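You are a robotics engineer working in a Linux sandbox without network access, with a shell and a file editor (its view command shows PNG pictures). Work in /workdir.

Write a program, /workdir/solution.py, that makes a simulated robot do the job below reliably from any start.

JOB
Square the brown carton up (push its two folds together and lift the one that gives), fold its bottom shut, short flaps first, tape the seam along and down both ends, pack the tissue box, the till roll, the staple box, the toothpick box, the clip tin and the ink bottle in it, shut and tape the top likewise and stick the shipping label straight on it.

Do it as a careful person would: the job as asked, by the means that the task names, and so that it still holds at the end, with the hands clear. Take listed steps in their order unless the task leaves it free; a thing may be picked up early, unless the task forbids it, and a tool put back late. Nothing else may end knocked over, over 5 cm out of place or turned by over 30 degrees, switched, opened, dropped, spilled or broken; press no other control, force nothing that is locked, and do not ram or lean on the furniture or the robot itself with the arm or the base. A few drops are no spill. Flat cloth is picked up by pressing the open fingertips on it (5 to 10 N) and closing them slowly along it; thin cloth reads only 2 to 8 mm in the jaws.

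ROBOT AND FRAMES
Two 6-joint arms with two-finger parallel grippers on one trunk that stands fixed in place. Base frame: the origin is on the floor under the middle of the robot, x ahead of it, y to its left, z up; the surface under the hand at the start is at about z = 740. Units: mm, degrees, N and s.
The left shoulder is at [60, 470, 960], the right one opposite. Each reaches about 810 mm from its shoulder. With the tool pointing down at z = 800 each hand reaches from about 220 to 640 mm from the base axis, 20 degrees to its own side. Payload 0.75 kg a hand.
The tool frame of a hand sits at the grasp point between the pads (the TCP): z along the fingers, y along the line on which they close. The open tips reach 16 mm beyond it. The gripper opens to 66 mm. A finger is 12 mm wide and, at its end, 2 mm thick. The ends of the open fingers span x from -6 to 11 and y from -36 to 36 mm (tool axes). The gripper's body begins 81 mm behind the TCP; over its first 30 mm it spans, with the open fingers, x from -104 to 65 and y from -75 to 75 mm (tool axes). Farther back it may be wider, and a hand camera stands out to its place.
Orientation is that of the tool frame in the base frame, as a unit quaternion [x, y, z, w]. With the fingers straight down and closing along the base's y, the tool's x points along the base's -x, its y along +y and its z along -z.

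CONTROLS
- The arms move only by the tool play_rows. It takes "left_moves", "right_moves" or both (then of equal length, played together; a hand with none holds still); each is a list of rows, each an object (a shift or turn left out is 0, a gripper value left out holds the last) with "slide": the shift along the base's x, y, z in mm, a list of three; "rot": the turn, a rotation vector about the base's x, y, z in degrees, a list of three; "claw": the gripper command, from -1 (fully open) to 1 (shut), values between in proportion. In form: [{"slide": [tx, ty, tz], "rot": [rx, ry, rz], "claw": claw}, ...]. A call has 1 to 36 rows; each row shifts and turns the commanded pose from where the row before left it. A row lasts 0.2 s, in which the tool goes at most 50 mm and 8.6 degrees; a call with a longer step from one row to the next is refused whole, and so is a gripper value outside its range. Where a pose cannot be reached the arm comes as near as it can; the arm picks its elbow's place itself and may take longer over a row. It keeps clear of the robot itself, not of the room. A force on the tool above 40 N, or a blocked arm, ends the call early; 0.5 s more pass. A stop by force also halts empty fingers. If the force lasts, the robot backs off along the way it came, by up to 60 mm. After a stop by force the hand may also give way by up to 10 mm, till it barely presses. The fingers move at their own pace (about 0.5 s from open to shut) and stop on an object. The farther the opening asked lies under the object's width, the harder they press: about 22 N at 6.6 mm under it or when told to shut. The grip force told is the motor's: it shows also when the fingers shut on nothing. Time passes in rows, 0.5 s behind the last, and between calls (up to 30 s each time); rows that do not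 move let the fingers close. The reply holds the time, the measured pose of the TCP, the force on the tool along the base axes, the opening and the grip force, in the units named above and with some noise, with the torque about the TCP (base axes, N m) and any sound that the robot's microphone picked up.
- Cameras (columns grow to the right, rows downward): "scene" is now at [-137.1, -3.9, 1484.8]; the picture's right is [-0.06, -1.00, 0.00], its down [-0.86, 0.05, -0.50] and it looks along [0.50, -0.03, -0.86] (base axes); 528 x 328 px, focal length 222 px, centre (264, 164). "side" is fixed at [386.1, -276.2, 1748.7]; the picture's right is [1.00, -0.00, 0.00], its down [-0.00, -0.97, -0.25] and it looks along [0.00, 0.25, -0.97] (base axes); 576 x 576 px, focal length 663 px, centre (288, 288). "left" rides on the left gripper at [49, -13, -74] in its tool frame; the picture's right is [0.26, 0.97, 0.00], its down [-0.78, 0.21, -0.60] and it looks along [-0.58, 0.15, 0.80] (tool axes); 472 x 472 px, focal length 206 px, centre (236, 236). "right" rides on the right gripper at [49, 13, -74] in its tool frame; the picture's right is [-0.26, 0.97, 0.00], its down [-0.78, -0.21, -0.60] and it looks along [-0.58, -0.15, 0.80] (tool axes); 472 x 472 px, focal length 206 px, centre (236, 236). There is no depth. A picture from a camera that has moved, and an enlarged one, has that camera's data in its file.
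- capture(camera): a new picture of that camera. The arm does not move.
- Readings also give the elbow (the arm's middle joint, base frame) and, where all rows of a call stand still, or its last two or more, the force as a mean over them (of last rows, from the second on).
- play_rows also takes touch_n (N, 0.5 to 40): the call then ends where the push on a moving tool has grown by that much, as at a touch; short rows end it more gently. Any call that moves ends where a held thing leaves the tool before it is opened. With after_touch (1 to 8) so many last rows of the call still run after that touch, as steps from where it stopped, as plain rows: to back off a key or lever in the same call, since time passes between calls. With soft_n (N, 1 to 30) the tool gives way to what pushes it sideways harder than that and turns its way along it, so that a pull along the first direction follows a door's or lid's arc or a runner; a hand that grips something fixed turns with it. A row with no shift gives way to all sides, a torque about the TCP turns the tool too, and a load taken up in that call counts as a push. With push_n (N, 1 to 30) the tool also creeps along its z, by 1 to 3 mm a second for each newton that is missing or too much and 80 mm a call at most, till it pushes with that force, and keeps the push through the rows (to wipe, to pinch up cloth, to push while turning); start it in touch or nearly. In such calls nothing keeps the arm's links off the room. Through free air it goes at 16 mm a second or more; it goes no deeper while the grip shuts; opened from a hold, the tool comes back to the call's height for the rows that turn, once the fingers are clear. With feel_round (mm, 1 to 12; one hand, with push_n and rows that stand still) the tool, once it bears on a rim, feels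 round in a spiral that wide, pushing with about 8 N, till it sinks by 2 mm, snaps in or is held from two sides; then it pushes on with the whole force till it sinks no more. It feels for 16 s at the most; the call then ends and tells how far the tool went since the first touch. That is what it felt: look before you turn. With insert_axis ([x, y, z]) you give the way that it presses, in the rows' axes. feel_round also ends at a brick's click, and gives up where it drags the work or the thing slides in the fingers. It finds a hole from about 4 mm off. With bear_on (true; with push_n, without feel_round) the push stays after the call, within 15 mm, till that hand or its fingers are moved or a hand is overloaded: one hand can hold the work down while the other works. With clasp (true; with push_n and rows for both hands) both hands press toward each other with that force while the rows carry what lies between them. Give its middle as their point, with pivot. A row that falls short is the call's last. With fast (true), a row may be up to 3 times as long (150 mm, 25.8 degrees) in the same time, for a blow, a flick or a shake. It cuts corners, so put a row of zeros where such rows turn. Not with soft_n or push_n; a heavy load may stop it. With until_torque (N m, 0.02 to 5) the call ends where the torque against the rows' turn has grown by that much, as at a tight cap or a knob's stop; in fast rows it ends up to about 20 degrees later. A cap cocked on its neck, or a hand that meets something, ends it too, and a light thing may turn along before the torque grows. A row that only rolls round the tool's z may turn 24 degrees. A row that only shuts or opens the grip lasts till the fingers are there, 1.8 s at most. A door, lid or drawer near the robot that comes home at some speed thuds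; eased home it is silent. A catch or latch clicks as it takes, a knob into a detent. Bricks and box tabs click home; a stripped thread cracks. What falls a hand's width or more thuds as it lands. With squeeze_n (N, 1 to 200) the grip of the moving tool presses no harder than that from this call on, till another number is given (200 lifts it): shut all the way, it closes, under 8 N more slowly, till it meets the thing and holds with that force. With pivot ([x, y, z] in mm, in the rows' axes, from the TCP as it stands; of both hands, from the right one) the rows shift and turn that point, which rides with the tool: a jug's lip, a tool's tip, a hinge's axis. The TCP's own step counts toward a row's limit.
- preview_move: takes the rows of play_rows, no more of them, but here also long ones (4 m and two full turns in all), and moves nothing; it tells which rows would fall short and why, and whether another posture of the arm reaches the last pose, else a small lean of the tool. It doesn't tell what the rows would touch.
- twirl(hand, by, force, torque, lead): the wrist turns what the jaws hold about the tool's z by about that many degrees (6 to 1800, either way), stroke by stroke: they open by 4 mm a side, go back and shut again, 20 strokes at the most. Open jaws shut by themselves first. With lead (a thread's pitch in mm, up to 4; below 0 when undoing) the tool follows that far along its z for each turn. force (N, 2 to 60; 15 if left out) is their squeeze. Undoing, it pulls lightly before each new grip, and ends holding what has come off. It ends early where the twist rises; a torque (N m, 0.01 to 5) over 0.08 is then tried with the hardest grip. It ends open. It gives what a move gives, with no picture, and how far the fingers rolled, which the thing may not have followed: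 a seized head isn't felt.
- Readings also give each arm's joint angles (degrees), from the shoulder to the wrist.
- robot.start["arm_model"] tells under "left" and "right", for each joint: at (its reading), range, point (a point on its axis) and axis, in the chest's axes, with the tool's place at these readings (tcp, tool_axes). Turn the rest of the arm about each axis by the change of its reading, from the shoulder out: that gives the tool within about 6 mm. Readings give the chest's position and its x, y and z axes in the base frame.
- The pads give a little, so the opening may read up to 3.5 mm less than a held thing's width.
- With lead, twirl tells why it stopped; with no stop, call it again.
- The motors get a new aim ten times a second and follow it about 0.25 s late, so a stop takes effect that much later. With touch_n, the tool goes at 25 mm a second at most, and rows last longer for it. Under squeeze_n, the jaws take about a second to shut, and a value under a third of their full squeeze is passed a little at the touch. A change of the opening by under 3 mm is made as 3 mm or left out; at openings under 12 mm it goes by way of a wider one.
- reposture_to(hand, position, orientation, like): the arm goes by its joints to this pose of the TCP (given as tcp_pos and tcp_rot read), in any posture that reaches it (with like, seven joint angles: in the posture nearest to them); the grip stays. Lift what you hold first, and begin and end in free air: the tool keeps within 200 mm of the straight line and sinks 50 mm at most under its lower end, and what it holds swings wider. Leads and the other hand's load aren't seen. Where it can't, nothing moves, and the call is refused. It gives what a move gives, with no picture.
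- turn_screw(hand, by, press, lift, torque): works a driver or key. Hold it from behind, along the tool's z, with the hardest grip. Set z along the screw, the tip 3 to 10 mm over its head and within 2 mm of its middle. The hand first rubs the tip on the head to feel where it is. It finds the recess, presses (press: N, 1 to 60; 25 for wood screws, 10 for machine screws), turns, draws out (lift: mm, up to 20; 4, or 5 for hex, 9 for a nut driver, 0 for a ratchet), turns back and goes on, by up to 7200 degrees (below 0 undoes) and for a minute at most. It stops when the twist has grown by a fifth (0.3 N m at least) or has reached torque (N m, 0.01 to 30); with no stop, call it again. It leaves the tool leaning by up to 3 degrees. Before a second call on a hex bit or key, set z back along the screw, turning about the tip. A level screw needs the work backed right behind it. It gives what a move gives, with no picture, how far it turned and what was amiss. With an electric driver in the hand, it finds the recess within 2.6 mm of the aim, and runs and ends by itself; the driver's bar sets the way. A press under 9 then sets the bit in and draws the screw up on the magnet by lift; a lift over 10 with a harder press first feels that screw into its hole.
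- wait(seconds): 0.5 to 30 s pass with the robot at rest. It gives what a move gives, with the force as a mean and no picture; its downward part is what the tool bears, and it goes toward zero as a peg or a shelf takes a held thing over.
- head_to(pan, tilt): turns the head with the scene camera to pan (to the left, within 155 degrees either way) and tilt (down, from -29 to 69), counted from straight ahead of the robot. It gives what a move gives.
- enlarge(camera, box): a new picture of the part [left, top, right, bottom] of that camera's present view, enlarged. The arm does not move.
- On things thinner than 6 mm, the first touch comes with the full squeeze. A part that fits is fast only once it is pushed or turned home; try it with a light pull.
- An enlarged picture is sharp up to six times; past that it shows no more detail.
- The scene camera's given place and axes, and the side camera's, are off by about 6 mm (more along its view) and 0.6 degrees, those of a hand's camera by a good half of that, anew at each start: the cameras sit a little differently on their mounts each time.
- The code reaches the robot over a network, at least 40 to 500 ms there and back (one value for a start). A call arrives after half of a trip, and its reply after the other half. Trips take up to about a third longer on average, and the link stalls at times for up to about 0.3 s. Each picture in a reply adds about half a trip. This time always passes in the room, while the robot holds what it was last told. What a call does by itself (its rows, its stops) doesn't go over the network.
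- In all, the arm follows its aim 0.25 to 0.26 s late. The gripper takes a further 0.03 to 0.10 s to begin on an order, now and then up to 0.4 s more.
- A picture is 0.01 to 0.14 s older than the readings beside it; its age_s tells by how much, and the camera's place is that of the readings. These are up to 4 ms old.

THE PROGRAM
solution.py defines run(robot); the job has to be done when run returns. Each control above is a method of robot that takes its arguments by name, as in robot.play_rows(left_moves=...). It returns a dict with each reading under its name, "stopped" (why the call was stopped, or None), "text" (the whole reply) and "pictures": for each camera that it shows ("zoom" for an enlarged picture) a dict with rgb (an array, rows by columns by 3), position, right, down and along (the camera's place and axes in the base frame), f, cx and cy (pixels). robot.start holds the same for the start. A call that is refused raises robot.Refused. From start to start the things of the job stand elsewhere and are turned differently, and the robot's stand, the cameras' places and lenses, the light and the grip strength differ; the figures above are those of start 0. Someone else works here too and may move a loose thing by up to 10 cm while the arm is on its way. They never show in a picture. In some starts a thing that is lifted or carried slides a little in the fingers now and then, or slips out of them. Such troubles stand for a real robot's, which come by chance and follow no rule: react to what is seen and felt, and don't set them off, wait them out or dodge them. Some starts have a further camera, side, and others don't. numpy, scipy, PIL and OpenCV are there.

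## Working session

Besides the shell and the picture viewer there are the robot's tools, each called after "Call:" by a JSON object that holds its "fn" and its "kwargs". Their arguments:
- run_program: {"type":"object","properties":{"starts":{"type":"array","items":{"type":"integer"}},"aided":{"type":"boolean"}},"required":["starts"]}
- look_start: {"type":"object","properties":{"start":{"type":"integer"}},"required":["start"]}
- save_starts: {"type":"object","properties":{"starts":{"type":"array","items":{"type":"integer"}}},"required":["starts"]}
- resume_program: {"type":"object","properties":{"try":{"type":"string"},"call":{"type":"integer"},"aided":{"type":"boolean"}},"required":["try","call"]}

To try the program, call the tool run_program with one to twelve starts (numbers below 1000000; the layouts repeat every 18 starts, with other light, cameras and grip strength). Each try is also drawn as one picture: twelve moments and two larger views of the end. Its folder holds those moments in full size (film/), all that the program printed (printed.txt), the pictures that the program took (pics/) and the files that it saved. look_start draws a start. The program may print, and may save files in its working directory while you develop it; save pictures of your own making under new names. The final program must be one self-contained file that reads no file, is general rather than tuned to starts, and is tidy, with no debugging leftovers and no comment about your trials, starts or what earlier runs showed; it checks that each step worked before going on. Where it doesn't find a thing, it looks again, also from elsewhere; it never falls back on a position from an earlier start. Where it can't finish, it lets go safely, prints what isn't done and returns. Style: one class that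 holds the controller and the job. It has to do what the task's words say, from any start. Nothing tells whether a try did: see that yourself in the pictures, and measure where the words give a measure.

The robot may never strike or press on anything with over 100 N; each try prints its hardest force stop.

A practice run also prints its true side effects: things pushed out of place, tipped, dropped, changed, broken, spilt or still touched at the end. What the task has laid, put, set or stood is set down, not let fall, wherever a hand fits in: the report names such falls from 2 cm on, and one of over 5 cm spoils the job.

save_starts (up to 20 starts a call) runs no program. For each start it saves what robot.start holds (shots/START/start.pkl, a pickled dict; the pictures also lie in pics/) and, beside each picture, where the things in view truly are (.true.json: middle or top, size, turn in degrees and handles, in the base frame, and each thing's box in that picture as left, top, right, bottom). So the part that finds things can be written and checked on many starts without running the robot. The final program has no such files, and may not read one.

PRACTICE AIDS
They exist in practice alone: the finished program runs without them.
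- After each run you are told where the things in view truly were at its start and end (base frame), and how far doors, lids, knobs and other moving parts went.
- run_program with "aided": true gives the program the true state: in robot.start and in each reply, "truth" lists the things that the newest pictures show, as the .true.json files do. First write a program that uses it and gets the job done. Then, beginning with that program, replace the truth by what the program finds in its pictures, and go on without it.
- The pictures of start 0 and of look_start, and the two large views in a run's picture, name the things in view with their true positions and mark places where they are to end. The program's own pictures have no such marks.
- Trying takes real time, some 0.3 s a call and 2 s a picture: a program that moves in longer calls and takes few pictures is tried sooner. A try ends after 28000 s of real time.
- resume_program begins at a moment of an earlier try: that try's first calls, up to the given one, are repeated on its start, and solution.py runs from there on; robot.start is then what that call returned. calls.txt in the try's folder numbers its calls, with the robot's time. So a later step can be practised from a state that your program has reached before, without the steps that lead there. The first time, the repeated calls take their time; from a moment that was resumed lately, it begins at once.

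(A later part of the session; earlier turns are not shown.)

```bash
cd /workdir && cat src/3_motion.py src/5_square.py
```

```text
class Packer:
    """The controller and the job."""

    def __init__(self, robot):
        self.robot = robot
        self.last = robot.start
        self.zero = {h: np.zeros(6) for h in HANDS}
        self.foot = {h: np.eye(3) for h in HANDS}
        self.things = {"table": [standing(700, 0, 0, (1100, 3000, 100), TABLE - 100)],
                       "trunk": [standing(-110, 0, 0, (600, 1240, 93)), standing(-150, 0, 0, (160, 200, 900))]}
        self.held, self.load, self.point = {}, {}, {}
        self.aim, self.goal, self.posture, self.lag, self.trim, self.push = {}, {}, {}, {}, {}, {}
        self.goods, self.forms, self.doubt, self.packed = {}, dict(GOODS), dict.fromkeys(GOODS, 0), []
        self.mount = {"scene": np.zeros(6)}
        self.gains = {}
        for h in HANDS:
            self.unload(h)
            self.resync(h)
            (p, R), camera = self.pose(h), view_of(robot.start["pictures"][h])
            self.mount[h] = np.r_[(camera.p - p) @ R, turn_of(R.T @ camera.R)]

    # ---- motion ----

    def call(self, name, **args):
        reply = getattr(self.robot, name)(**args)
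        if "left_tcp_pos" in reply:
            self.last = reply
        return reply

    def forward(self, h, q):
        return chain(h, q, self.foot[h])[2:]

    def inverse(self, h, p, R, near=None):
        return inverse(h, p, R, near, self.foot[h])

    def joints(self, h):
        """The true posture: the readings put right by the calibration."""
        coarse = np.delete(vec(*self.last[h + "_joint angles"]), 2)
        R = Rotation.from_quat(self.last[h + "_tcp_rot"]).as_matrix()
        fine = inverse(h, vec(*self.last[h + "_tcp_pos"]), R, coarse)
        return (coarse if fine is None or np.abs(fine - coarse).max() > 2 else fine) + self.zero[h]

    def pose(self, h):
        return self.forward(h, self.joints(h))

    def tip(self, h):
        p, R = self.pose(h)
        return p + R @ self.point[h]

    def opening(self, h):
        return float(self.last[h + "_opening"])

    def unload(self, h):
        """Takes the hand to be empty."""
        self.held[h], self.load[h], self.point[h] = np.zeros((0, 4)), np.zeros((2, 3)), vec(0, 0, TIP)

    def resync(self, h):
        """Take the arm's command to be where it stands."""
        q = self.joints(h)
        self.posture[h], self.goal[h] = q, self.forward(h, q)
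        self.lag[h], self.trim[h], self.push[h] = np.zeros(6), np.zeros(6), np.zeros(3)
        self.aim[h] = chain(h, q - self.zero[h] - sag(h, q))[2:]

    def row_to(self, h, q):
        """The step of the command that brings the arm to a true posture."""
        self.lag[h] = np.clip(self.lag[h] + 1.5 * (q - self.posture[h]), -JOINT_FRICTION, JOINT_FRICTION)
        self.posture[h] = q
        lead = self.lag[h] + self.trim[h] + wind_up(h, q, self.push[h], self.point[h]) + wind_up(h, q, *self.load[h])
        p, R = chain(h, q - self.zero[h] - sag(h, q) + lead)[2:]
        slide, rot = p - self.aim[h][0], turn_of(R @ self.aim[h][1].T)
        k = min(1.0, 49.5 / max(norm(slide), 1e-9), 8.5 / max(norm(rot), 1e-9))
        self.aim[h] = (self.aim[h][0] + k * slide, turn(k * rot) @ self.aim[h][1])
        return {"slide": (k * slide).tolist(), "rot": (k * rot).tolist()}

    def take_stop(self, moving, why):
        """A stop sets both arms' commands to where they stand; a hand that held still takes up its push again."""
        pushes = {h: push for h, push in self.push.items() if h not in moving and push.any()}
        for h in HANDS:
            self.resync(h)
        if pushes:
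            self.push.update(pushes)
            self.stay(*pushes)
        for h in moving:
            if len(self.held[h]) and "left the tool" in why:
                self.unload(h)
                raise Moved(f"a thing has slipped out of the {h} hand")

    def play(self, postures, jaws=None, hold=0, **options):
        """Runs through lists of postures, one a row; tells why it was stopped, if it was."""
        count = len(next(iter(postures.values())))
        postures = {h: list(qs) + [qs[-1]] * hold for h, qs in postures.items()}
        for start in range(0, count + hold, 36):
            rows = {h: [self.row_to(h, q) for q in qs[start:start + 36]] for h, qs in postures.items()}
            for h, opening in (jaws or {}).items():
                rows[h][0]["claw"] = 1 - 2 * min(opening, 66) / 66
            reply = self.call("play_rows", **{h + "_moves": r for h, r in rows.items()}, **options)
            if reply["stopped"]:
                self.take_stop(postures, reply["stopped"])
                return reply["stopped"]
        for h in postures:
            self.goal[h] = self.forward(h, self.posture[h])
        return None

    def trace(self, paths, step=25.0, swing=6.0):
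        """Postures along straight lines through lists of tool poses."""
        at = {h: self.goal[h] for h in paths}
        out = {h: [self.posture[h]] for h in paths}
        for poses in zip(*paths.values()):
            legs = {h: (p - at[h][0], turn_of(R @ at[h][1].T)) for h, (p, R) in zip(paths, poses)}
            n = math.ceil(max(1e-3, *(max(norm(d) / step, norm(r) / swing) for d, r in legs.values())))
            for h, (d, r) in legs.items():
                for k in range(1, n + 1):
                    q = self.inverse(h, at[h][0] + d * k / n, turn(r * k / n) @ at[h][1], out[h][-1])
                    if margin(q) < -1:
                        raise Trouble(f"the {h} arm does not reach {np.round(at[h][0] + d * k / n)}")
                    out[h].append(q)
            at = dict(zip(paths, poses))
        return {h: qs[1:] for h, qs in out.items()}

    def follow(self, paths, step=25.0, swing=6.0, **options):
        return self.play(self.trace(paths, step, swing), **options)

    def move(self, h, p=None, R=None, opening=None, **options):
        pose = (self.goal[h][0] if p is None else p, self.goal[h][1] if R is None else R)
        return self.follow({h: [pose]}, jaws=None if opening is None else {h: opening}, **options)

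    def shift(self, h, d, **options):
        return self.move(h, self.goal[h][0] + d, **options)

    def stay(self, *hands, hold=1):
        return self.play({h: [self.posture[h]] for h in hands}, hold=hold)

    def ease(self, *hands):
        """From their next move on, these hands (or both) push no more."""
        for h in hands or HANDS:
            self.push[h] = np.zeros(3)

    def grip(self, h, opening, squeeze=None):
        """Sets the jaws to an opening in mm, or shuts them with a squeeze in N."""
        self.play({h: [self.posture[h]]}, jaws={h: opening}, hold=2, **({"squeeze_n": squeeze} if squeeze else {}))
        return self.opening(h)

    def pinch_flap(self, h):
        """Lets a flap come into line with the pads before they press on it; tells whether they hold it."""
        self.grip(h, 4)
        return self.grip(h, 0, 14) > 0.8

    def release_flap(self, h, opening):
        """A fingertip's edge may have dug into the card; a light pinch of the relaxed flap frees it."""
        self.grip(h, 12)
        self.grip(h, 2)
        self.grip(h, opening)

    def settle(self, *hands, within=1.5, tries=3):
        """In free air, corrects the command till the tool stands at its goal."""
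        for _ in range(tries):
            off = [h for h in hands if norm(self.pose(h)[0] - self.goal[h][0]) > within]
            if not off:
                break
            for h in off:
                miss = self.posture[h] - self.joints(h)
                lag = np.where(np.abs(miss) > 0.12, 0.8 * np.sign(miss) * JOINT_FRICTION, self.lag[h])
                self.trim[h] = np.clip(self.trim[h] + 0.8 * miss, -6, 6)
                self.lag[h] = lag
            self.play({h: [self.posture[h]] for h in off})

    def creep(self, h, pose):
        """Goes straight to a pose in short steps, each of which makes up for what the joints still lag."""
        for q in self.trace({h: [pose]}, step=5)[h]:
            if self.play({h: [q]}):
                raise Moved(f"something is in the {h} hand's way")
            self.trim[h] = np.clip(self.trim[h] + 0.8 * (q - self.joints(h)), -6, 6)

    def touch_down(self, *hands, most=16):
        """Lowers hands in small steps till they bear on something."""
        for _ in range(most // 2):
            was = {h: self.tip(h)[2] for h in hands}
            self.follow({h: [moved(self.goal[h], -2 * Z)] for h in hands})
            for h in was:
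                if was[h] - self.tip(h)[2] < 0.5 and self.pose(h)[0][2] - self.goal[h][0][2] > 2:
                    self.goal[h] = moved(self.goal[h], Z * (self.pose(h)[0] - self.goal[h][0]))
                    self.posture[h] = self.inverse(h, *self.goal[h], self.posture[h])
                    hands = [other for other in hands if other != h]
            if not hands:
                return True
        return False

    def swing_to(self, targets, **options):
        """Takes arms through free air to postures, by their joints."""
        n = 1
        for h, q in targets.items():
            way = [self.forward(h, self.posture[h] + (q - self.posture[h]) * k / 8) for k in range(9)]
            for (p0, R0), (p1, R1) in zip(way, way[1:]):
                n = max(n, math.ceil(8 * max(norm(p1 - p0) / 40, norm(turn_of(R1 @ R0.T)) / 7.5)))
        return self.play({h: [self.posture[h] + (q - self.posture[h]) * k / n for k in range(1, n + 1)]
                          for h, q in targets.items()}, **options)

    # ---- planning ----

    def balls(self, h, q=None, opening=None):
        tool = np.vstack([hand_balls(h, self.opening(h) if opening is None else opening), self.held[h]])
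        return arm_balls(h, self.posture[h] if q is None else q, self.foot[h], tool)

    def room(self, h, postures, opening=None, touching=(), others=None):
        """The least clearance of an arm in each posture. Fingers and what they hold may be touching some things."""
        tool = np.vstack([hand_balls(h, self.opening(h) if opening is None else opening), self.held[h]])
        balls = np.array([arm_balls(h, q, self.foot[h], tool) for q in postures])
        flat = balls.reshape(-1, 4)
        gap = gaps(flat, [b for name, bs in self.things.items() if name not in touching for b in bs])
        arms = [self.balls(HANDS[h == "left"], q) for q in others or [None]]
        gap = np.minimum(gap.reshape(len(postures), -1).min(1), [apart(a, b) - 12 for a, b in zip(balls, cycle(arms))])
        touched = [b for name in touching for b in self.things.get(name, [])]
        if touched:
            body = np.delete(balls, np.r_[:FINGER_BALLS, len(tool) - len(self.held[h]):len(tool)], 1)
            gap = np.minimum(gap, gaps(body.reshape(-1, 4), touched).reshape(len(postures), -1).min(1))
        return gap

    def rate(self, h, ways, want=20.0, least=0.0, **where):
        """Of ways, each (cost, poses, key), the whole cost and the key of the cheapest that is in reach and clear."""
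        rated = []
        for cost, poses, key in ways:
            qs = [None]
            for pose in poses:
                qs.append(self.inverse(h, *pose, qs[-1]))
                if slack(qs[-1]) < 2:
                    break
            else:
                tight = max(0, 20 - min(map(slack, qs[1:])))
                rated.append((cost + tight ** 2 / 12 + np.abs(qs[1] - self.posture[h]).max() / 60, qs[1:], key))
        best = (np.inf, None)
        for cost, qs, key in sorted(rated, key=first):
            if cost > best[0]:
                break
            room = self.room(h, qs, **where).min()
            cost += 60 * (max(0, want - room) / (want - least)) ** 2
            if room > least and cost < best[0]:
                best = (cost, key)
        return best

    def choose(self, h, what, ways, **how):
        cost, key = self.rate(h, ways, **how)
        if cost == np.inf:
            raise NoWay(f"the {h} hand finds no way to {what}")
        return key

    def route(self, h, q):
        """Postures by which an arm gets to q clear of everything."""
        def lifted(q):
            p, R = self.forward(h, q)
            home = unit((shoulder(h) - p) * (1, 1, 0))
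            shifts = [-R[:, 2] * 60]
            shifts += [Z * a + home * b for a, b in ((60, 20), (130, -10), (130, 60), (70, 130), (220, 140))]
            return [[]] + [[c] for c in (self.inverse(h, p + d, R, q) for d in shifts) if slack(c) > 0]

        start = self.posture[h]
        ends = self.room(h, [start, q])
        routes = [[start] + a + via + b + [q] for via in ([], [PARK]) for a in lifted(start) for b in lifted(q)]
        best = (np.inf, None)
        for way in sorted(routes, key=lambda w: sum(norm((a - b)[:5] * (3, 3, 2, 1, 1)) for a, b in zip(w, w[1:]))):
            qs = np.vstack([np.linspace(a, b, 2 + int(np.abs((a - b) * (9, 9, 8, 3, 3, 2)).max() / 20))
                            for a, b in zip(way, way[1:])])
            gone = np.r_[0, np.cumsum(np.linalg.norm(np.diff([self.forward(h, c)[0] for c in qs], axis=0), axis=1))]
            need = np.minimum(25, np.minimum(ends[0] + gone / 6, ends[1] + (gone[-1] - gone) / 6) - 3)
            lack = (need - self.room(h, qs)).max()
            if lack <= 0:
                return way[1:]
            best = min(best, (lack, way), key=first)
        if best[0] > 15:
            raise NoWay(f"the {h} arm finds no clear way")
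        return best[1][1:]

    def go(self, h, pose, opening=None):
        """Takes an arm through free air to a tool pose or a posture."""
        q = self.inverse(h, *pose) if len(pose) == 2 else pose
        if margin(q) < 0:
            raise Trouble(f"the {h} arm does not reach {np.round(pose[0])}")
        for via in self.route(h, q):
            if self.swing_to({h: via}, jaws=None if opening is None or via is not q else {h: opening}):
                raise Trouble(f"the {h} arm was stopped on its way")
        if np.abs(self.trim[h] + q - self.joints(h)).max() > 2:
            self.resync(h)
            self.swing_to({h: q})

    def park(self, *hands):
        for h in hands:
            if np.abs(self.posture[h] - PARK).max() > 1:
                self.go(h, PARK)

    # ---- squaring the carton up ----

    def others(self, *but):
        return [b for name, bs in self.things.items() if name not in ("table", "carton") + but for b in bs]

    def floor_room(self, points, place, *but):
        """The least level distance from some points, given in the axes of a place, to what stands on the table."""
        balls = carried(np.column_stack([points, np.zeros((len(points), 2))]), vec(*place[:2], TABLE), Rz(place[2]))
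        return gaps(balls, [(R, middle, half + 500 * Z) for R, middle, half in self.others(*but)]).min()

    def lying_place(self, step, least, most, ahead=0):
        """The place, within some shifts of the lying carton, at which the hands fit best for a step of squaring up."""
        reach = LONG + 2 * SHORT * cos(step[0])
        rim = border((LONG + reach) / 2, 130) + ((reach - LONG) / 2, 0)
        beside = at_folds(np.zeros(3), *step[:4], off=4)
        hands = np.vstack([carried(hand_balls(h, 24), *beside[h]) for h in HANDS])

        def cost(place):
            nearest = min(place[0] + Rz(place[2])[0, :2] @ p for p in ((-LONG, -40), (LONG, -60), (reach, -40)))
            qs = [self.inverse(h, *pose) for at in (step, EASING[0], EASING[-1])
                  for h, pose in at_folds(place, *at[:4]).items()]
            if nearest < self.edge or min(map(margin, qs)) < 4:
                return np.inf
            rub = min(self.floor_room(rim, self.flat + (place - self.flat) * k) + 3 - (6 + step[0] / 6) * k ** 4
                      for k in np.linspace(0.2, 1, 5))
            room = gaps(carried(hands, vec(*place[:2], 0), Rz(place[2])), self.others()).min()
            return (max(0, 18 + step[0] / 6 - room) ** 2 + 3 * min(0, rub) ** 2 + max(0, 12 - min(map(slack, qs))) ** 2
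                    + norm((place - self.flat) * (1, 1, 4)) / 10 + (max(0, ahead - place[0]) / 2) ** 2)

        dice = np.random.default_rng(2)
        best = (cost(self.flat) - 25, self.flat)
        for k in range(2500):
            shift = dice.uniform(least, most) if k < 1800 else best[1] - self.flat + dice.normal(0, (10, 4, 1.5))
            place = self.flat + np.clip(shift, least, most)
            best = min(best, (cost(place), place), key=first)
        if not np.isfinite(best[0]):
            raise Trouble("there is no place at which both hands reach the carton's folds")
        return best[1]

    def sliding(self, h, place, spots):
        """Tool poses that keep a fingertip on a spot of the flat carton while it slides to a place."""
        ways = []
        for spot, tilt, aside in product(spots, (10, 25, 38, 50), range(-60, 61, 15)):
            on = [vec(*p[:2], TABLE + 8) + Rz(p[2]) @ vec(*spot, 0) for p in np.linspace(self.flat, place, 5)]
            C = Rz(heading(on[0] - shoulder(h)) + aside)
            poses = [tip_at(p, leaning(C[:, 0], tilt, C[:, 1]), HEEL) for p in on]
            ways.append((tilt / 10 + abs(aside) / 20 - spot[1] / 40, poses, poses))
        return self.choose(h, "the flat carton", ways, least=6, opening=8, touching=("table", "carton"))

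    def slide_flat(self, place):
        """Presses the fingertips on the flat carton and draws it to a place; it takes both hands to turn it."""
        try:
            paths = {"left": self.sliding("left", place, [(-65, 0), (-80, -105), (-40, -105)])}
        except Trouble:
            paths = {}
            place = self.flat + 0.7 * (place - self.flat + (Rz(place[2]) - Rz(self.flat[2]))[:, 0] * SHORT) * (1, 1, 0)
        paths["right"] = self.sliding("right", place, [(90, 0), (90, -40)])
        for h in paths:
            self.go(h, moved(paths[h][0], 40 * Z), 8)
        self.make_sure("carton", self.find_flat)
        self.follow({h: paths[h][:1] for h in paths}, step=10)
        for h in paths:
            self.push[h] = unit(paths[h][-1][0] - paths[h][0][0] - Z) * 2 - Z * 7
        self.stay(*paths)
        self.follow(paths, step=10, hold=1)
        behind = {h: (paths[h][-1][0] - self.pose(h)[0]) * (1, 1, 0) for h in paths}
        self.follow({h: [moved(paths[h][-1], behind[h])] for h in paths}, step=6, hold=1)
        self.ease()
        self.follow({h: [moved(paths[h][-1], 60 * Z)] for h in paths})
        self.flat = place

    def squeeze(self, place, corner, lift, left_tilt, right_tilt, force):
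        """Pushes the folds together till the carton's corner has that angle."""
        u = Rz(place[2])[:, 0]
        self.push = {"left": u * min(force, 12) - Z * (3 + force / 2) * (lift == 0), "right": -u * force}
        poses = at_folds(place, corner, lift, left_tilt, right_tilt)
        shifts = {"left": self.ground * Z, "right": -u * self.dent * force / 15}
        self.follow({h: [moved(poses[h], shifts[h])] for h in HANDS}, step=np.clip(corner / 4, 2, 7))

    def span(self):
        return norm(self.tip("right") - self.tip("left"))

    def prise_open(self, higher):
        """Pushes the flat carton's folds together and lifts the right one; tells whether the carton gave."""
        u = Rz(self.flat[2])[:, 0]
        beside = at_folds(self.flat, *PRISING[0][:4], off=6)
        self.point = {h: TOE for h in HANDS}
        for h in HANDS:
            self.go(h, moved(beside[h], 70 * Z), 24)
        self.make_sure("carton", self.find_box)
        self.follow({h: [moved(beside[h], 16 * Z)] for h in HANDS}, step=15)
        self.settle(*HANDS)
        self.follow({"left": [moved(beside["left"], 4 * Z)], "right": [beside["right"]]}, step=5)
        self.touch_down(*HANDS)
        self.ground = (self.goal["left"][0] - beside["left"][0])[2]
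        self.shift("right", Z * higher)
        self.settle("right", within=0.8)
        self.shift("right", -u * 16, step=4)
        self.push = {"left": u * 4 - Z * 6, "right": -u * 4}
        self.stay(*HANDS)
        start = dict(self.goal)
        self.flat[:2] += (u * ((self.tip("left") - vec(*self.flat[:2], 0)) @ u + LONG + 1))[:2]
        if -8 < 2 * (LONG + SHORT) - self.span() < 18:
            self.push = {"left": u * 10 - Z * 8, "right": -u * 10}
            self.stay(*HANDS)
            self.dent = np.clip(2 * (LONG + SHORT) - self.span(), -8, 14)
            for step in PRISING:
                self.squeeze(self.flat, *step)
            self.find_box(lying(*self.flat, PRISING[-1][0]))
            if self.box.corner > 25:
                return True
            self.follow({h: [start[h]] for h in HANDS}, step=8)
        self.ease()
        self.follow({h: [moved(beside[h], 4 * Z), moved(beside[h], 90 * Z)] for h in HANDS}, step=15)
        return False

    def overbend(self):
        """Squeezes the opened carton past square and lets it spring back."""
        u, end = Rz(self.flat[2])[:, 0], self.lying_place(EASING[-1], (-30, -80, 0), (80, 0, 0), ahead=400)
        for step in SQUARING:
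            self.flat = self.flat - u * 6 * (step[0] > 100)
            self.squeeze(self.flat, *step)
        for step, place in zip(EASING, np.linspace(self.flat, end, len(EASING))):
            self.squeeze(place, *step)
        self.follow({h: [moved(self.goal[h], by)] for h, by in zip(HANDS, (10 * Z - 14 * u, 60 * u))}, step=7)
        self.shift("left", 110 * Z - 30 * u)
        self.things["carton"] = panels(lying(*end, 78))
        self.park(*HANDS)
        self.flat, self.box = end, lying(*end, 78)

    def stand_up(self, spot):
        """Takes the open carton by a long flap and stands it at a place."""
        box, ways = self.box, []
        high = HINGE[FRONT] + (BOARD / 2 if min(box.lower) > 80 else FLAP)
        start = measures(box)[:3]
        spot[2] = start[2] + wrap(spot[2] - start[2], 180)
        boxes = []
        for roll, part in STANDING:
            x, y, yaw = start + (spot - start) * part
            boxes.append(box._replace(middle=vec(x, y, box.middle[2]), R=Rz(yaw)))
            if lies(box):
                boxes[-1] = Box(vec(x, y, TABLE + 82 * cos(roll) + high * sin(roll)), Rz(yaw) @ Rx(90 - roll),
                                box.corner, (roll / 5 - 18,) * 4, box.lower)
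        for along, slant, flip in product((-40, 0, 40), range(-48, 49, 8), (1, -1)):
            poses = [pinching(step, BACK, along, 48, slant, flip) for step in boxes]
            poses = [backed(poses[0], 50)] + poses + [backed(poses[-1], 60)]
            ways.append((abs(along) / 8 + abs(slant) / 16, poses, poses))
        poses = self.choose("right", "a flap of the carton", ways, opening=60, touching=("carton",))
        self.go("right", poses[0], 60)
        self.settle("right", within=3)
        self.make_sure("carton", self.find_box)
        self.move("right", *poses[1], step=12)
        if self.pinch_flap("right"):
            self.follow({"right": poses[2:-1]}, step=15, hold=1, squeeze_n=26)
            self.box = boxes[-1]
        self.release_flap("right", 36)
        self.move("right", *backed(self.goal["right"], 60), step=15)
        self.find_box(box)

    def work_place(self, best=FOLDING_PLACE):
        """The free place for the standing carton that is nearest to the one at which the hands work best."""
        rated = []
        for x, y in product(range(320, 520, 5), range(-420, -80, 5)):
            room = self.floor_room(border(108, 83), (x, y, best[2]))
            cramped = 30 * max(0, best[3] - room) + 3 * max(0, self.edge + 115 - x)
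            rated.append((abs(x - best[0]) + abs(y - best[1]) + cramped, x, y))
        return vec(*min(rated)[1:], best[2])

    def place_flat(self):
        for near_enough in (9, 9, 12, 16, 20):
            place = self.lying_place(PRISING[0], (-220, -80, -15), (40, 80, 35))
            if norm((place - self.flat) * (1, 1, 3)) < near_enough:
                break
            self.slide_flat(place)
            self.find_flat()

    def stand_at(self, best):
        for _ in range(4):
            with suppress(Moved):
                self.stand_up(self.work_place(best))
            if not lies(self.box):
                return
        raise Trouble("the carton does not stand")

    def square_up(self):
        self.find_flat()
        for higher in (0.5, 2, 0, 3, 1, 2, 0, 4):
            with suppress(Moved):
                self.place_flat()
                if self.prise_open(higher):
                    self.overbend()
            self.find_flat(2, 20, 50)
            if self.box.corner > 60:
                return self.stand_at(FOLDING_PLACE)
        raise Trouble("the flat carton does not give")
```

```bash
cd /workdir && cat src/4_look.py src/9_label.py
```

```text
    # ---- looking ----

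    def mounted(self, camera, view, q=None):
        """A view with its camera's place put right by the calibration."""
        if camera == "scene":
            return nudged(view, self.mount[camera])
        p, R = self.forward(camera, self.joints(camera) if q is None else q)
        return view._replace(p=p + R @ self.mount[camera][:3], R=R @ turn(self.mount[camera][3:]))

    def see(self, camera):
        picture = self.call("capture", camera=camera)["pictures"][camera]
        return self.mounted(camera, view_of(picture, self.gains.get(camera, 1)))

    def zoom(self, middle, reach):
        """An enlarged view from the head that shows so many mm above and below a point."""
        wide = nudged(self.wide, self.mount["scene"])
        size = 2 * wide.centre + 1
        half = size * min(0.5, wide.f * reach / ((middle - wide.p) @ wide.R[:, 2]) / size[1])
        at = np.clip(project(wide, middle), half, size - half)
        reply = self.call("enlarge", camera="scene", box=[int(round(c)) for c in (*(at - half), *(at + half))])
        return self.mounted("scene", view_of(reply["pictures"]["zoom"], self.gains["scene"]))

    def eye_pose(self, h, eye, target, roll):
        """The tool pose in which the hand's camera sees a target from a place, clear of the fingers."""
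        R = axes(target - eye, Rz(roll)[:, 0]) @ Rx(-12) @ turn(self.mount[h][3:]).T
        return eye - R @ self.mount[h][:3], R

    def glance(self, h, eye, target):
        ways = [(0, [pose], pose) for roll in range(0, 360, 30) for pose in [self.eye_pose(h, eye, target, roll)]]
        self.go(h, self.choose(h, "have a look", ways), 66)
        return self.see(h)

    def spot_carton(self):
        """Finds the flat carton from the head: its place and an enlarged view of it."""
        for pan, tilt in ((-10, 50), (-25, 45), (5, 45)):
            self.call("head_to", pan=pan, tilt=tilt)
            picture = self.call("capture", camera="scene")["pictures"]["scene"]
            self.gains["scene"] = balance(view_of(picture), level_grid((600, -100), 300, TABLE, 10) * (1, 2, 1))
            self.wide = view_of(picture, self.gains["scene"])
            place = find_flat_carton(self.wide)
            if place is not None:
                return place, self.zoom(vec(*place[:2], TABLE) + Rz(place[2])[:, 0] * SHORT, 190)
        raise Trouble("the flat carton is not to be seen")

    def calibrate(self):
        """Finds the errors of the joints' readings and the cameras' mounts from views of the flat carton."""
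        place, view = self.spot_carton()
        middle = vec(*place[:2], TABLE) + Rz(place[2])[:, 0] * SHORT
        self.things["sheet"] = [standing(middle[0] + 330, middle[1], 0, (200, 600, 400))]
        self.things["unseen"] = [standing(600, 0, 0, (900, 2000, 110))]
        sightings = [("scene", None, view, register(view, place))]
        dice = np.random.default_rng(1)
        for h in HANDS:
            postures = []
            for _ in range(3000):
                eye = middle + dice.uniform((-200, -50, 230), (30, 300, 380)) * (1, -side(h), 1)
                q = self.inverse(h, *self.eye_pose(h, eye, middle, dice.uniform(-180, 180)))
                if slack(q) > 12 and abs(q[3]) < 85 and abs(q[5]) < 130 and q[2] < 140 and self.room(h, [q])[0] > 30:
                    postures.append(q)
            if len(postures) < 10:
                raise Trouble(f"the {h} hand cannot look at the carton")
            spread, picked = np.array(postures) * (2, 1.5, 1, 1, 1.5, 0.5), [0]
            while len(picked) < 10:
                picked.append(cdist(spread, spread[picked]).min(1).argmax())
            for q in sorted((postures[k] for k in picked), key=lambda q: q[5]):
                self.go(h, q)
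                if h not in self.gains:
                    self.gains[h] = balance(self.see(h), level_grid(middle, 90, TABLE, 10), BROWN)
                view = self.see(h)
                sightings.append((h, self.joints(h) - self.zero[h], view, register(view, place)))
            self.park(h)
        del self.things["unseen"]
        self.adjust(place, [s for s in sightings if s[3]])

    def adjust(self, place, sightings):
        """Fits the calibration and the carton's place to the poses from which the cameras saw it."""
        if any(sum(s[0] == c for s in sightings) < n for c, n in (("scene", 1), ("left", 5), ("right", 5))):
            raise Trouble("the cameras do not show the flat carton well enough")
        given, pivot = dict(self.mount), vec(*place[:2], TABLE)
        play = {c: np.diag(vec(0.7, 0.7, 0.7, 0.2, 0.2, 0.2) ** 2) * (c != "scene") for c in given}
        weights = [np.linalg.cholesky(np.linalg.inv(spread + play[c])).T for c, _, _, (_, spread) in sightings]
        usual = np.r_[[50] * 3, [5] * 3, [0.5] * 3, ([1.2, 1, 1, 2.5, 2, 2.5] + [3] * 3 + [0.3] * 5) * 2]

        def misses(x):
            self.mount["scene"] = x[3:9]
            for h, own in zip(HANDS, x[9:].reshape(2, -1)):
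                self.zero[h], self.mount[h] = own[:6], given[h] + own[6:12]
                self.foot[h] = turn([own[12] + 0.45 * side(h), own[13] + 0.2, 0])
            out = [x / usual]
            for weight, (camera, q, view, (seen, _)) in zip(weights, sightings):
                view = self.mounted(camera, view, None if q is None else q + self.zero[camera])
                p, R = pivot + vec(*x[:2], 0) + Rz(x[2]) @ (seen.p - pivot), Rz(x[2]) @ seen.R
                out.append(weight @ np.r_[view.p - p, turn_of(view.R @ R.T)])
            return np.concatenate(out)

        x = least_squares(misses, np.zeros(37), loss="soft_l1", f_scale=2).x
        misses(x)
        self.flat = place + x[:3]
        self.box = lying(*self.flat)
        for h in HANDS:
            aim = self.aim[h]
            self.resync(h)
            self.aim[h] = aim

    def views(self, near, reach):
        """Views in which to look for a thing: where it should be, all over the table, and from the idle hands."""
        yield self.zoom(near, reach)
        for y in sorted((200, -150, -500), key=lambda y: abs(y - near[1])):
            yield self.zoom(vec(470, y, TABLE + 50), 280)
        for h in HANDS:
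            if np.abs(self.posture[h] - PARK).max() < 1:
                view = self.glance(h, vec(400, -260 * side(h), 1130), vec(470, -200 * side(h), TABLE))
                self.park(h)
                yield view

    def locate(self, name, view, shape, guesses, spread, tint=None):
        """The best fit of a thing's shape from some guesses. The other things and the arms may hide it."""
        solids = solids_of(b for other, bs in self.things.items() if other not in ("table", "sheet", name) for b in bs)
        balls = np.vstack([arm_balls(h, self.joints(h), self.foot[h], hand_balls(h, self.opening(h))) for h in HANDS])
        fits = (fit(view, shape, guess, spread, tint, (solids, balls)) for guess in guesses)
        return max(fits, key=first, default=(0.0, None, 0.0))

    def seek(self, name, near, *looks):
        """The place of a thing; where that is not near its known one, a second look is aimed at it."""
        place = self.search(name, near, *looks)
        return place if norm(place[:2] - near[:2]) < 50 else self.search(name, place, *looks)

    def search(self, name, near, shapes, resting, colours):
        """The place of a thing that rests on the table, and the number of its shape.

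        Its shapes, the likeliest first, are its solids, the marks at which it shows its colour, and the yaws to try."""
        for view in self.views(vec(*near[:2], MAT + 30), 170):
            tint, fits = likeness(view, *colours), []
            for k, (solids, marks, yaws) in enumerate(shapes):
                level = resting(*near[:3])[0][2] + marks[0][2]
                for spot in [p for p in spots(view, tint, level) if self.edge - 20 < p[0] < 790][:20]:
                    guesses = [(*(spot - Rz(yaw) @ mark)[:2], yaw) for mark, yaw in product(marks, yaws)]
                    quality, place, _ = self.locate(name, view, lambda x: posed(solids, *resting(*x)), guesses,
                                                    (8, 8, 12 if len(yaws) > 1 else 0.01), tint)
                    enough = ENOUGH.get(name, 0.38 if k else 0.33)
                    if quality > enough and self.plausible(name, view, corners(posed(solids, *resting(*place)))):
                        fits.append((quality - 0.04 * (k > 0) - norm(place[:2] - near[:2]) / 3000, vec(*place, k)))
            if fits:
                return max(fits, key=first)[1]
        raise Trouble(f"the {name} is not to be seen")

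    def plausible(self, name, view, points):
        """Whether a thing with these corners is well within a view, on the table and not inside another."""
        middle, blocks = points.mean(0), [b for other, bs in self.things.items() if other != name for b in bs]
        return (shown(view, project(view, points)).mean() > 0.9 and middle[0] > self.edge - 5
                and gaps(np.array([(*middle, 5)]), blocks)[0] > 0)

    def floor(self, x, y):
        """The height of the table, or of a board on it, at a place or at many."""
        boards = [b for name, bs in self.things.items() if name.endswith("board") for b in bs]
        off = gaps(np.column_stack(np.broadcast_arrays(x, y, MAT - 4, 0)), boards) > 0 if boards else np.zeros_like(x)
        return np.where(off, TABLE, MAT).reshape(np.shape(x))

    def on_floor(self, x, y, yaw):
        return vec(x, y, self.floor(x, y)), Rz(yaw)

    def lying_gun(self, x, y, yaw):
        """The pose in which the gun comes to rest at a place; over a board's edge it tilts."""
        sole = GUN_SOLE @ Rz(yaw).T + (x, y, 0)
        heights = (self.floor(*sole.T[:2]) - sole[:, 2] - SLOPES @ GUN_SOLE[:, :2].T).max(1)
        k = np.argmin(heights + SLOPES @ GUN_MIDDLE[:2])
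        return vec(x, y, heights[k]), Rz(yaw) @ axes(vec(*-SLOPES[k], 1), Y)

    def find_label(self):
        self.label = self.seek("label", self.label, [([LABEL, FEEDER], [(0, 0, 0)], ALL_ROUND)],
                               lambda x, y, yaw: (vec(x, y, FEED), Rz(yaw)), ["white"])[:3]
        x, y, _ = self.label + Rz(self.label[2]) @ (0, 27, 0)
        self.things["label"] = [standing(x, y, self.label[2], (120, 116, FEED - MAT), MAT),
                                standing(*self.label, (76, 114, 1), FEED)]

    def find_gun(self):
        self.gun = self.seek("tape gun", self.gun, [(GUN, [REEL + 24 * Z], ALL_ROUND)], self.lying_gun, ["red"])[:3]
        self.things["tape gun"] = gun_blocks(*self.lying_gun(*self.gun))

    def find_good(self, name):
        """Finds one of the goods; after a slip or two misses, also how it lies."""
        good = GOODS[name]
        forms = [good] + tumbled(good) if self.doubt[name] > 1 else [self.forms[name]]
        shapes = [good_shape(form) for form in forms]
        x, y, yaw, k = self.seek(name, self.goods[name], shapes, self.on_floor, good_colours(good))
        self.forms[name] = forms[int(k)]
        self.note_good(name, vec(x, y, yaw, self.floor(x, y)))

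    def note_good(self, name, place):
        self.goods[name], self.things[name] = place, good_blocks(self.forms[name], *place)

    def look_closer(self, h, name, place):
        """How far one of the goods is off a place, as the hand over it sees it."""
        view, good = self.see(h), self.forms[name]
        guesses = [place + (0, 0, 0, up) for up in (-5, 0, 5)]
        quality, x, _ = self.locate(name, view, lambda x: at_place(good_solids(good), *x), guesses,
                                    (5, 5, 0.01 if is_round(good) else 4, 3), likeness(view, *good_colours(good)))
        if quality < 0.27 or norm(x - place) > 18:
            raise Moved(f"the {name} has been moved")
        return x - place

    def find_board(self, name, near, size):
        view, board = self.zoom(vec(*near[:2], MAT), 220), slab(0, 0, *size, 0, MAT - TABLE)
        _, place, _ = self.locate(name, view, lambda x: at_place([board], *x, TABLE), [near], (14, 14, 6),
                                  likeness(view, "card", "grey"))
        self.things[name] = [standing(*place, (*size, MAT - TABLE))]

    def fit_box(self, view, box, shifts=(0,), turns=(0,), spread=(12, 12, 5, 5, 6)):
        guesses = [measures(box) + (*off, 0, 0, 0, 0, 0) for off in product(shifts, shifts, turns)]
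        spread = (*spread[:4], *[0.01 if lies(box) else spread[4]] * 4)
        quality, x, length = self.locate("carton", view, lambda x: solids_of(panels(remeasured(box, *x))), guesses,
                                         spread, likeness(view, "card", "grey"))
        return quality, remeasured(box, *x), length

    def find_box(self, *or_else, flaps=()):
        """Finds the carton as it is expected, or else in one of some other attitudes; some flaps may stand anyhow."""
        for view in self.views(self.box.middle, 215):
            for shifts, turns, enough in (((-8, 8), [0], 0.52), (range(-100, 101, 50), (-25, 0, 25), 0.4)):
                fits = [self.fit_box(view, box, shifts, turns) for box in (self.box, *or_else)]
                quality, box, length = max(fits, key=first)
                for k, fold in product(flaps, (0, 20, 38, 56, 88)):
                    other = self.fit_box(view, folded(box, k, fold), spread=(3, 3, 2, 2, 6))
                    if other[2] > length + (35 if k == BACK else 80):
                        quality, box, length = other
                if quality > enough:
                    self.box = box
                    return self.expect(*box.upper)
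        raise Trouble("the carton is not to be seen")

    def find_flat(self, *or_else):
        self.box = lying(*self.flat, self.box.corner)
        self.find_box(*(lying(*self.flat, corner) for corner in or_else))
        self.flat = vec(*panels(self.box)[0][1][:2], heading(self.box.R[:, 0]))

    def make_sure(self, name, find):
        """Looks again at a thing that a hand is about to touch, as far as the arm does not hide it."""
        was = self.things[name]
        with suppress(Trouble):
            find()
        if np.median([norm(a[1] - b[1]) for a, b in zip(was, self.things[name])]) > 8:
            raise Moved(f"the {name} has been moved")

    def survey(self):
        """Finds the table's edge and all that stands beside the carton."""
        self.edge = table_edge(self.mounted("scene", self.wide), -170)
        self.label, self.gun = self.flat + (0, 300, 0), self.flat - (0, 380, 0)
        self.find_label()
        self.find_gun()
        self.gun_home, middle = self.gun, self.label - Rz(self.label[2]) @ (0, 80, 0)
        self.find_board("gun board", self.gun, (330, 150))
        self.find_board("goods board", middle, (230, 340))
        for name in GOODS:
            self.goods[name] = middle - Rz(middle[2]) @ (0, 60, 0)
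            self.find_good(name)

    # ---- the label ----

    def laying(self, skew, flip, spin, along, across):
        """The left hand's poses for laying the label on a long flap, and the label's place and axes there."""
        p, R = self.on_top(along, across), self.box.R @ Rz(spin)
        return [tip_at(p + R @ (0, *at), R @ Rx(-20) @ axes(Rz(skew) @ Y, flip * Z)) for at in LAYING], p, R

    def plan_label(self):
        """The left hand's poses for peeling the label, and the way to lay it."""
        start, ways = vec(*self.label[:2], FEED) + Rz(self.label[2]) @ (0, PINCH - 57, 0), []
        for skew, flip in product(range(-70, 71, 5), (1, -1)):
            peels, lays = [], []
            for dip in (15, 20, 25):
                pose = tip_at(start, leaning(Rz(self.label[2] + skew) @ Y, 90 - dip, flip * Z))
                poses = [backed(pose, 35), pose] + [moved(pose, Rz(self.label[2]) @ by) for by in PEELING]
                peels.append((abs(dip - 15), poses, poses))
            for spin, along, across in product((-90, 90), (0, -12, -24, -36), (-40, 40)):
                way = (skew, flip, spin, along, across)
                poses = self.laying(*way)[0]
                lays.append((across / 20 - along / 6, poses + [backed(poses[-1], 45)], way))
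            a, peel = self.rate("left", peels, want=14, least=2, opening=26, touching=("label",))
            b, way = self.rate("left", lays, want=14, least=2, opening=12, touching=("carton",))
            ways.append((a + b + (skew / 12) ** 2, peel, way))
        cost, peel, way = min(ways, key=first)
        if cost == np.inf:
            raise NoWay("the left hand finds no way to bring the label to the carton")
        return peel, way

    def peel_label(self):
        """Takes the label off its feeder; tells the way to lay it."""
        self.find_label()
        self.find_box()
        peel, way = self.plan_label()
        self.go("left", peel[0], 26)
        self.settle("left", within=3)
        self.make_sure("label", self.find_label)
        self.creep("left", peel[1])
        self.settle("left")
        self.grip("left", 0, 200)
        self.follow({"left": peel[2:]}, step=10)
        self.find_box()
        return way

    def find_held_label(self, p, R):
        """How far the held label is beside its place on the carton and turned from it, as the right hand sees it."""
        view, tip = self.see("right"), self.tip("left")
        guesses = [(0, 0, yaw, 24, 34, 34) for yaw in range(-24, 25, 8)]
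        quality, x, _ = self.locate("carton", view, lambda x: drooping(tip, R, *x), guesses, (4, 4, 4, 5, 6, 8),
                                    likeness(view, "white", "card"))
        if quality < 0.4:
            raise Moved("the label is not in the hand")
        box = self.fit_box(view, self.box, spread=(4, 4, 0.01, 0.01, 0.01))[1]
        return (tip - p + self.box.middle - box.middle) @ R[:, 0] + x[0], x[2]

    def dab(self, pose):
        self.move("right", *moved(pose, 14 * Z), step=15)
        self.move("right", *pose, step=5)
        self.push["right"] = -8 * Z
        self.stay("right", hold=2)

    def stick_label(self):
        """The left hand lays the label on the carton and the right one presses it down; tells where it should lie."""
        lay, p, R = self.laying(*self.peel_label())
        self.held["left"] = carried(LABEL_BALLS, vec(0, 0, TIP), lay[0][1].T @ R)
        self.go("left", lay[0])
        self.settle("left")
        self.unload("left")
        ways = []
        for tilt, flip in product(range(-40, 41, 8), (1, -1)):
            S = leaning(-R[:, 1], tilt, -flip * R[:, 0])
            poses = [tip_at(p + R @ at, S) for at in ((0, 58, 110), (0, 38, 0))]
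            ways.append((abs(tilt - 20) / 4 - 10 * flip, poses, poses))
        over, press = self.choose("right", "the label", ways, opening=40, touching=("carton",))
        self.go("right", over, 40)
        aside, yaw = self.find_held_label(p, R)
        lay = [tip_at(tcp + S[:, 2] * TIP - aside * R[:, 0], Rz(-yaw) @ S) for tcp, S in lay]
        self.move("left", *lay[0])
        self.settle("left", within=1)
        self.follow({"left": lay[1:]}, step=5)
        self.dab(press)
        self.grip("left", 12)
        self.follow({"left": [backed(lay[-1], 45), moved(backed(lay[-1], 70), 60 * Z)]}, step=8)
        for back in (38, 76):
            self.ease()
            self.shift("right", 14 * Z)
            self.dab(moved(press, -back * R[:, 1]))
        self.leave_seam("right")
        self.park(*HANDS)
        return vec(*p[:2], heading(R[:, 0]))

    def check_label(self, place):
        self.find_box()
        top = self.on_top(0, 0)
        view, guesses = self.zoom(top, 130), [place + (0, 0, yaw) for yaw in (-12, 0, 12)]
        quality, x, _ = self.locate("carton", view, lambda x: at_place([LABEL], *x, top[2]), guesses, (10, 10, 5),
                                    likeness(view, "white", "card"))
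        if quality < 0.45 or abs(wrap(x[2] - heading(self.box.R[:, 1]), 180)) > 8:
            raise Trouble("the label does not lie straight on the carton")

    def label_box(self):
        for _ in range(4):
            with suppress(Moved):
                return self.check_label(self.stick_label())
            self.let_go()
        raise Trouble("the label does not stay in the fingers")

    # ---- the job ----

    def attempt(self, step, *args):
        """Takes a step; and again if the thing that it is about has moved."""
        for _ in range(3):
            with suppress(Moved):
                return step(*args)
        return step(*args)

    def get_bearings(self):
        self.swing_to({h: PARK for h in HANDS})
        self.calibrate()
        self.park(*HANDS)
        self.survey()

    def set_down(self, h):
        """Lowers what a hand holds onto whatever is under it."""
        for _ in range(8):
            gap = self.room(h, [self.posture[h]])[0]
            if gap > 4:
                self.shift(h, -gap * Z, step=15)
        self.touch_down(h, most=60)
        self.unload(h)
        self.grip(h, 66)

    def give_up(self):
        """Sets down what the hands hold and takes them out of the way, as far as that can be done."""
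        for h in reversed(HANDS):
            with suppress(Exception):
                self.leave_seam(h)
                if len(self.held[h]):
                    self.set_down(h)
        with suppress(Exception):
            self.let_go()

    def work(self):
        steps = [("find the things", self.get_bearings), ("square the carton up", self.square_up),
                 ("fold the bottom shut", self.shut), ("tape the bottom", self.tape),
                 ("turn the carton over", self.turn_over), ("pack the goods", self.pack),
                 ("fold the top shut", self.shut), ("tape the top", self.tape), ("stick the label on", self.label_box)]
        for k, (_, step) in enumerate(steps):
            try:
                step()
            except Exception as why:
                self.give_up()
                print(f"Stopped: {why}. Not done: " + ", ".join(name for name, _ in steps[k:]) + ".")
                return
        print("The carton is packed, taped and labelled.")


def run(robot):
    Packer(robot).work()
```

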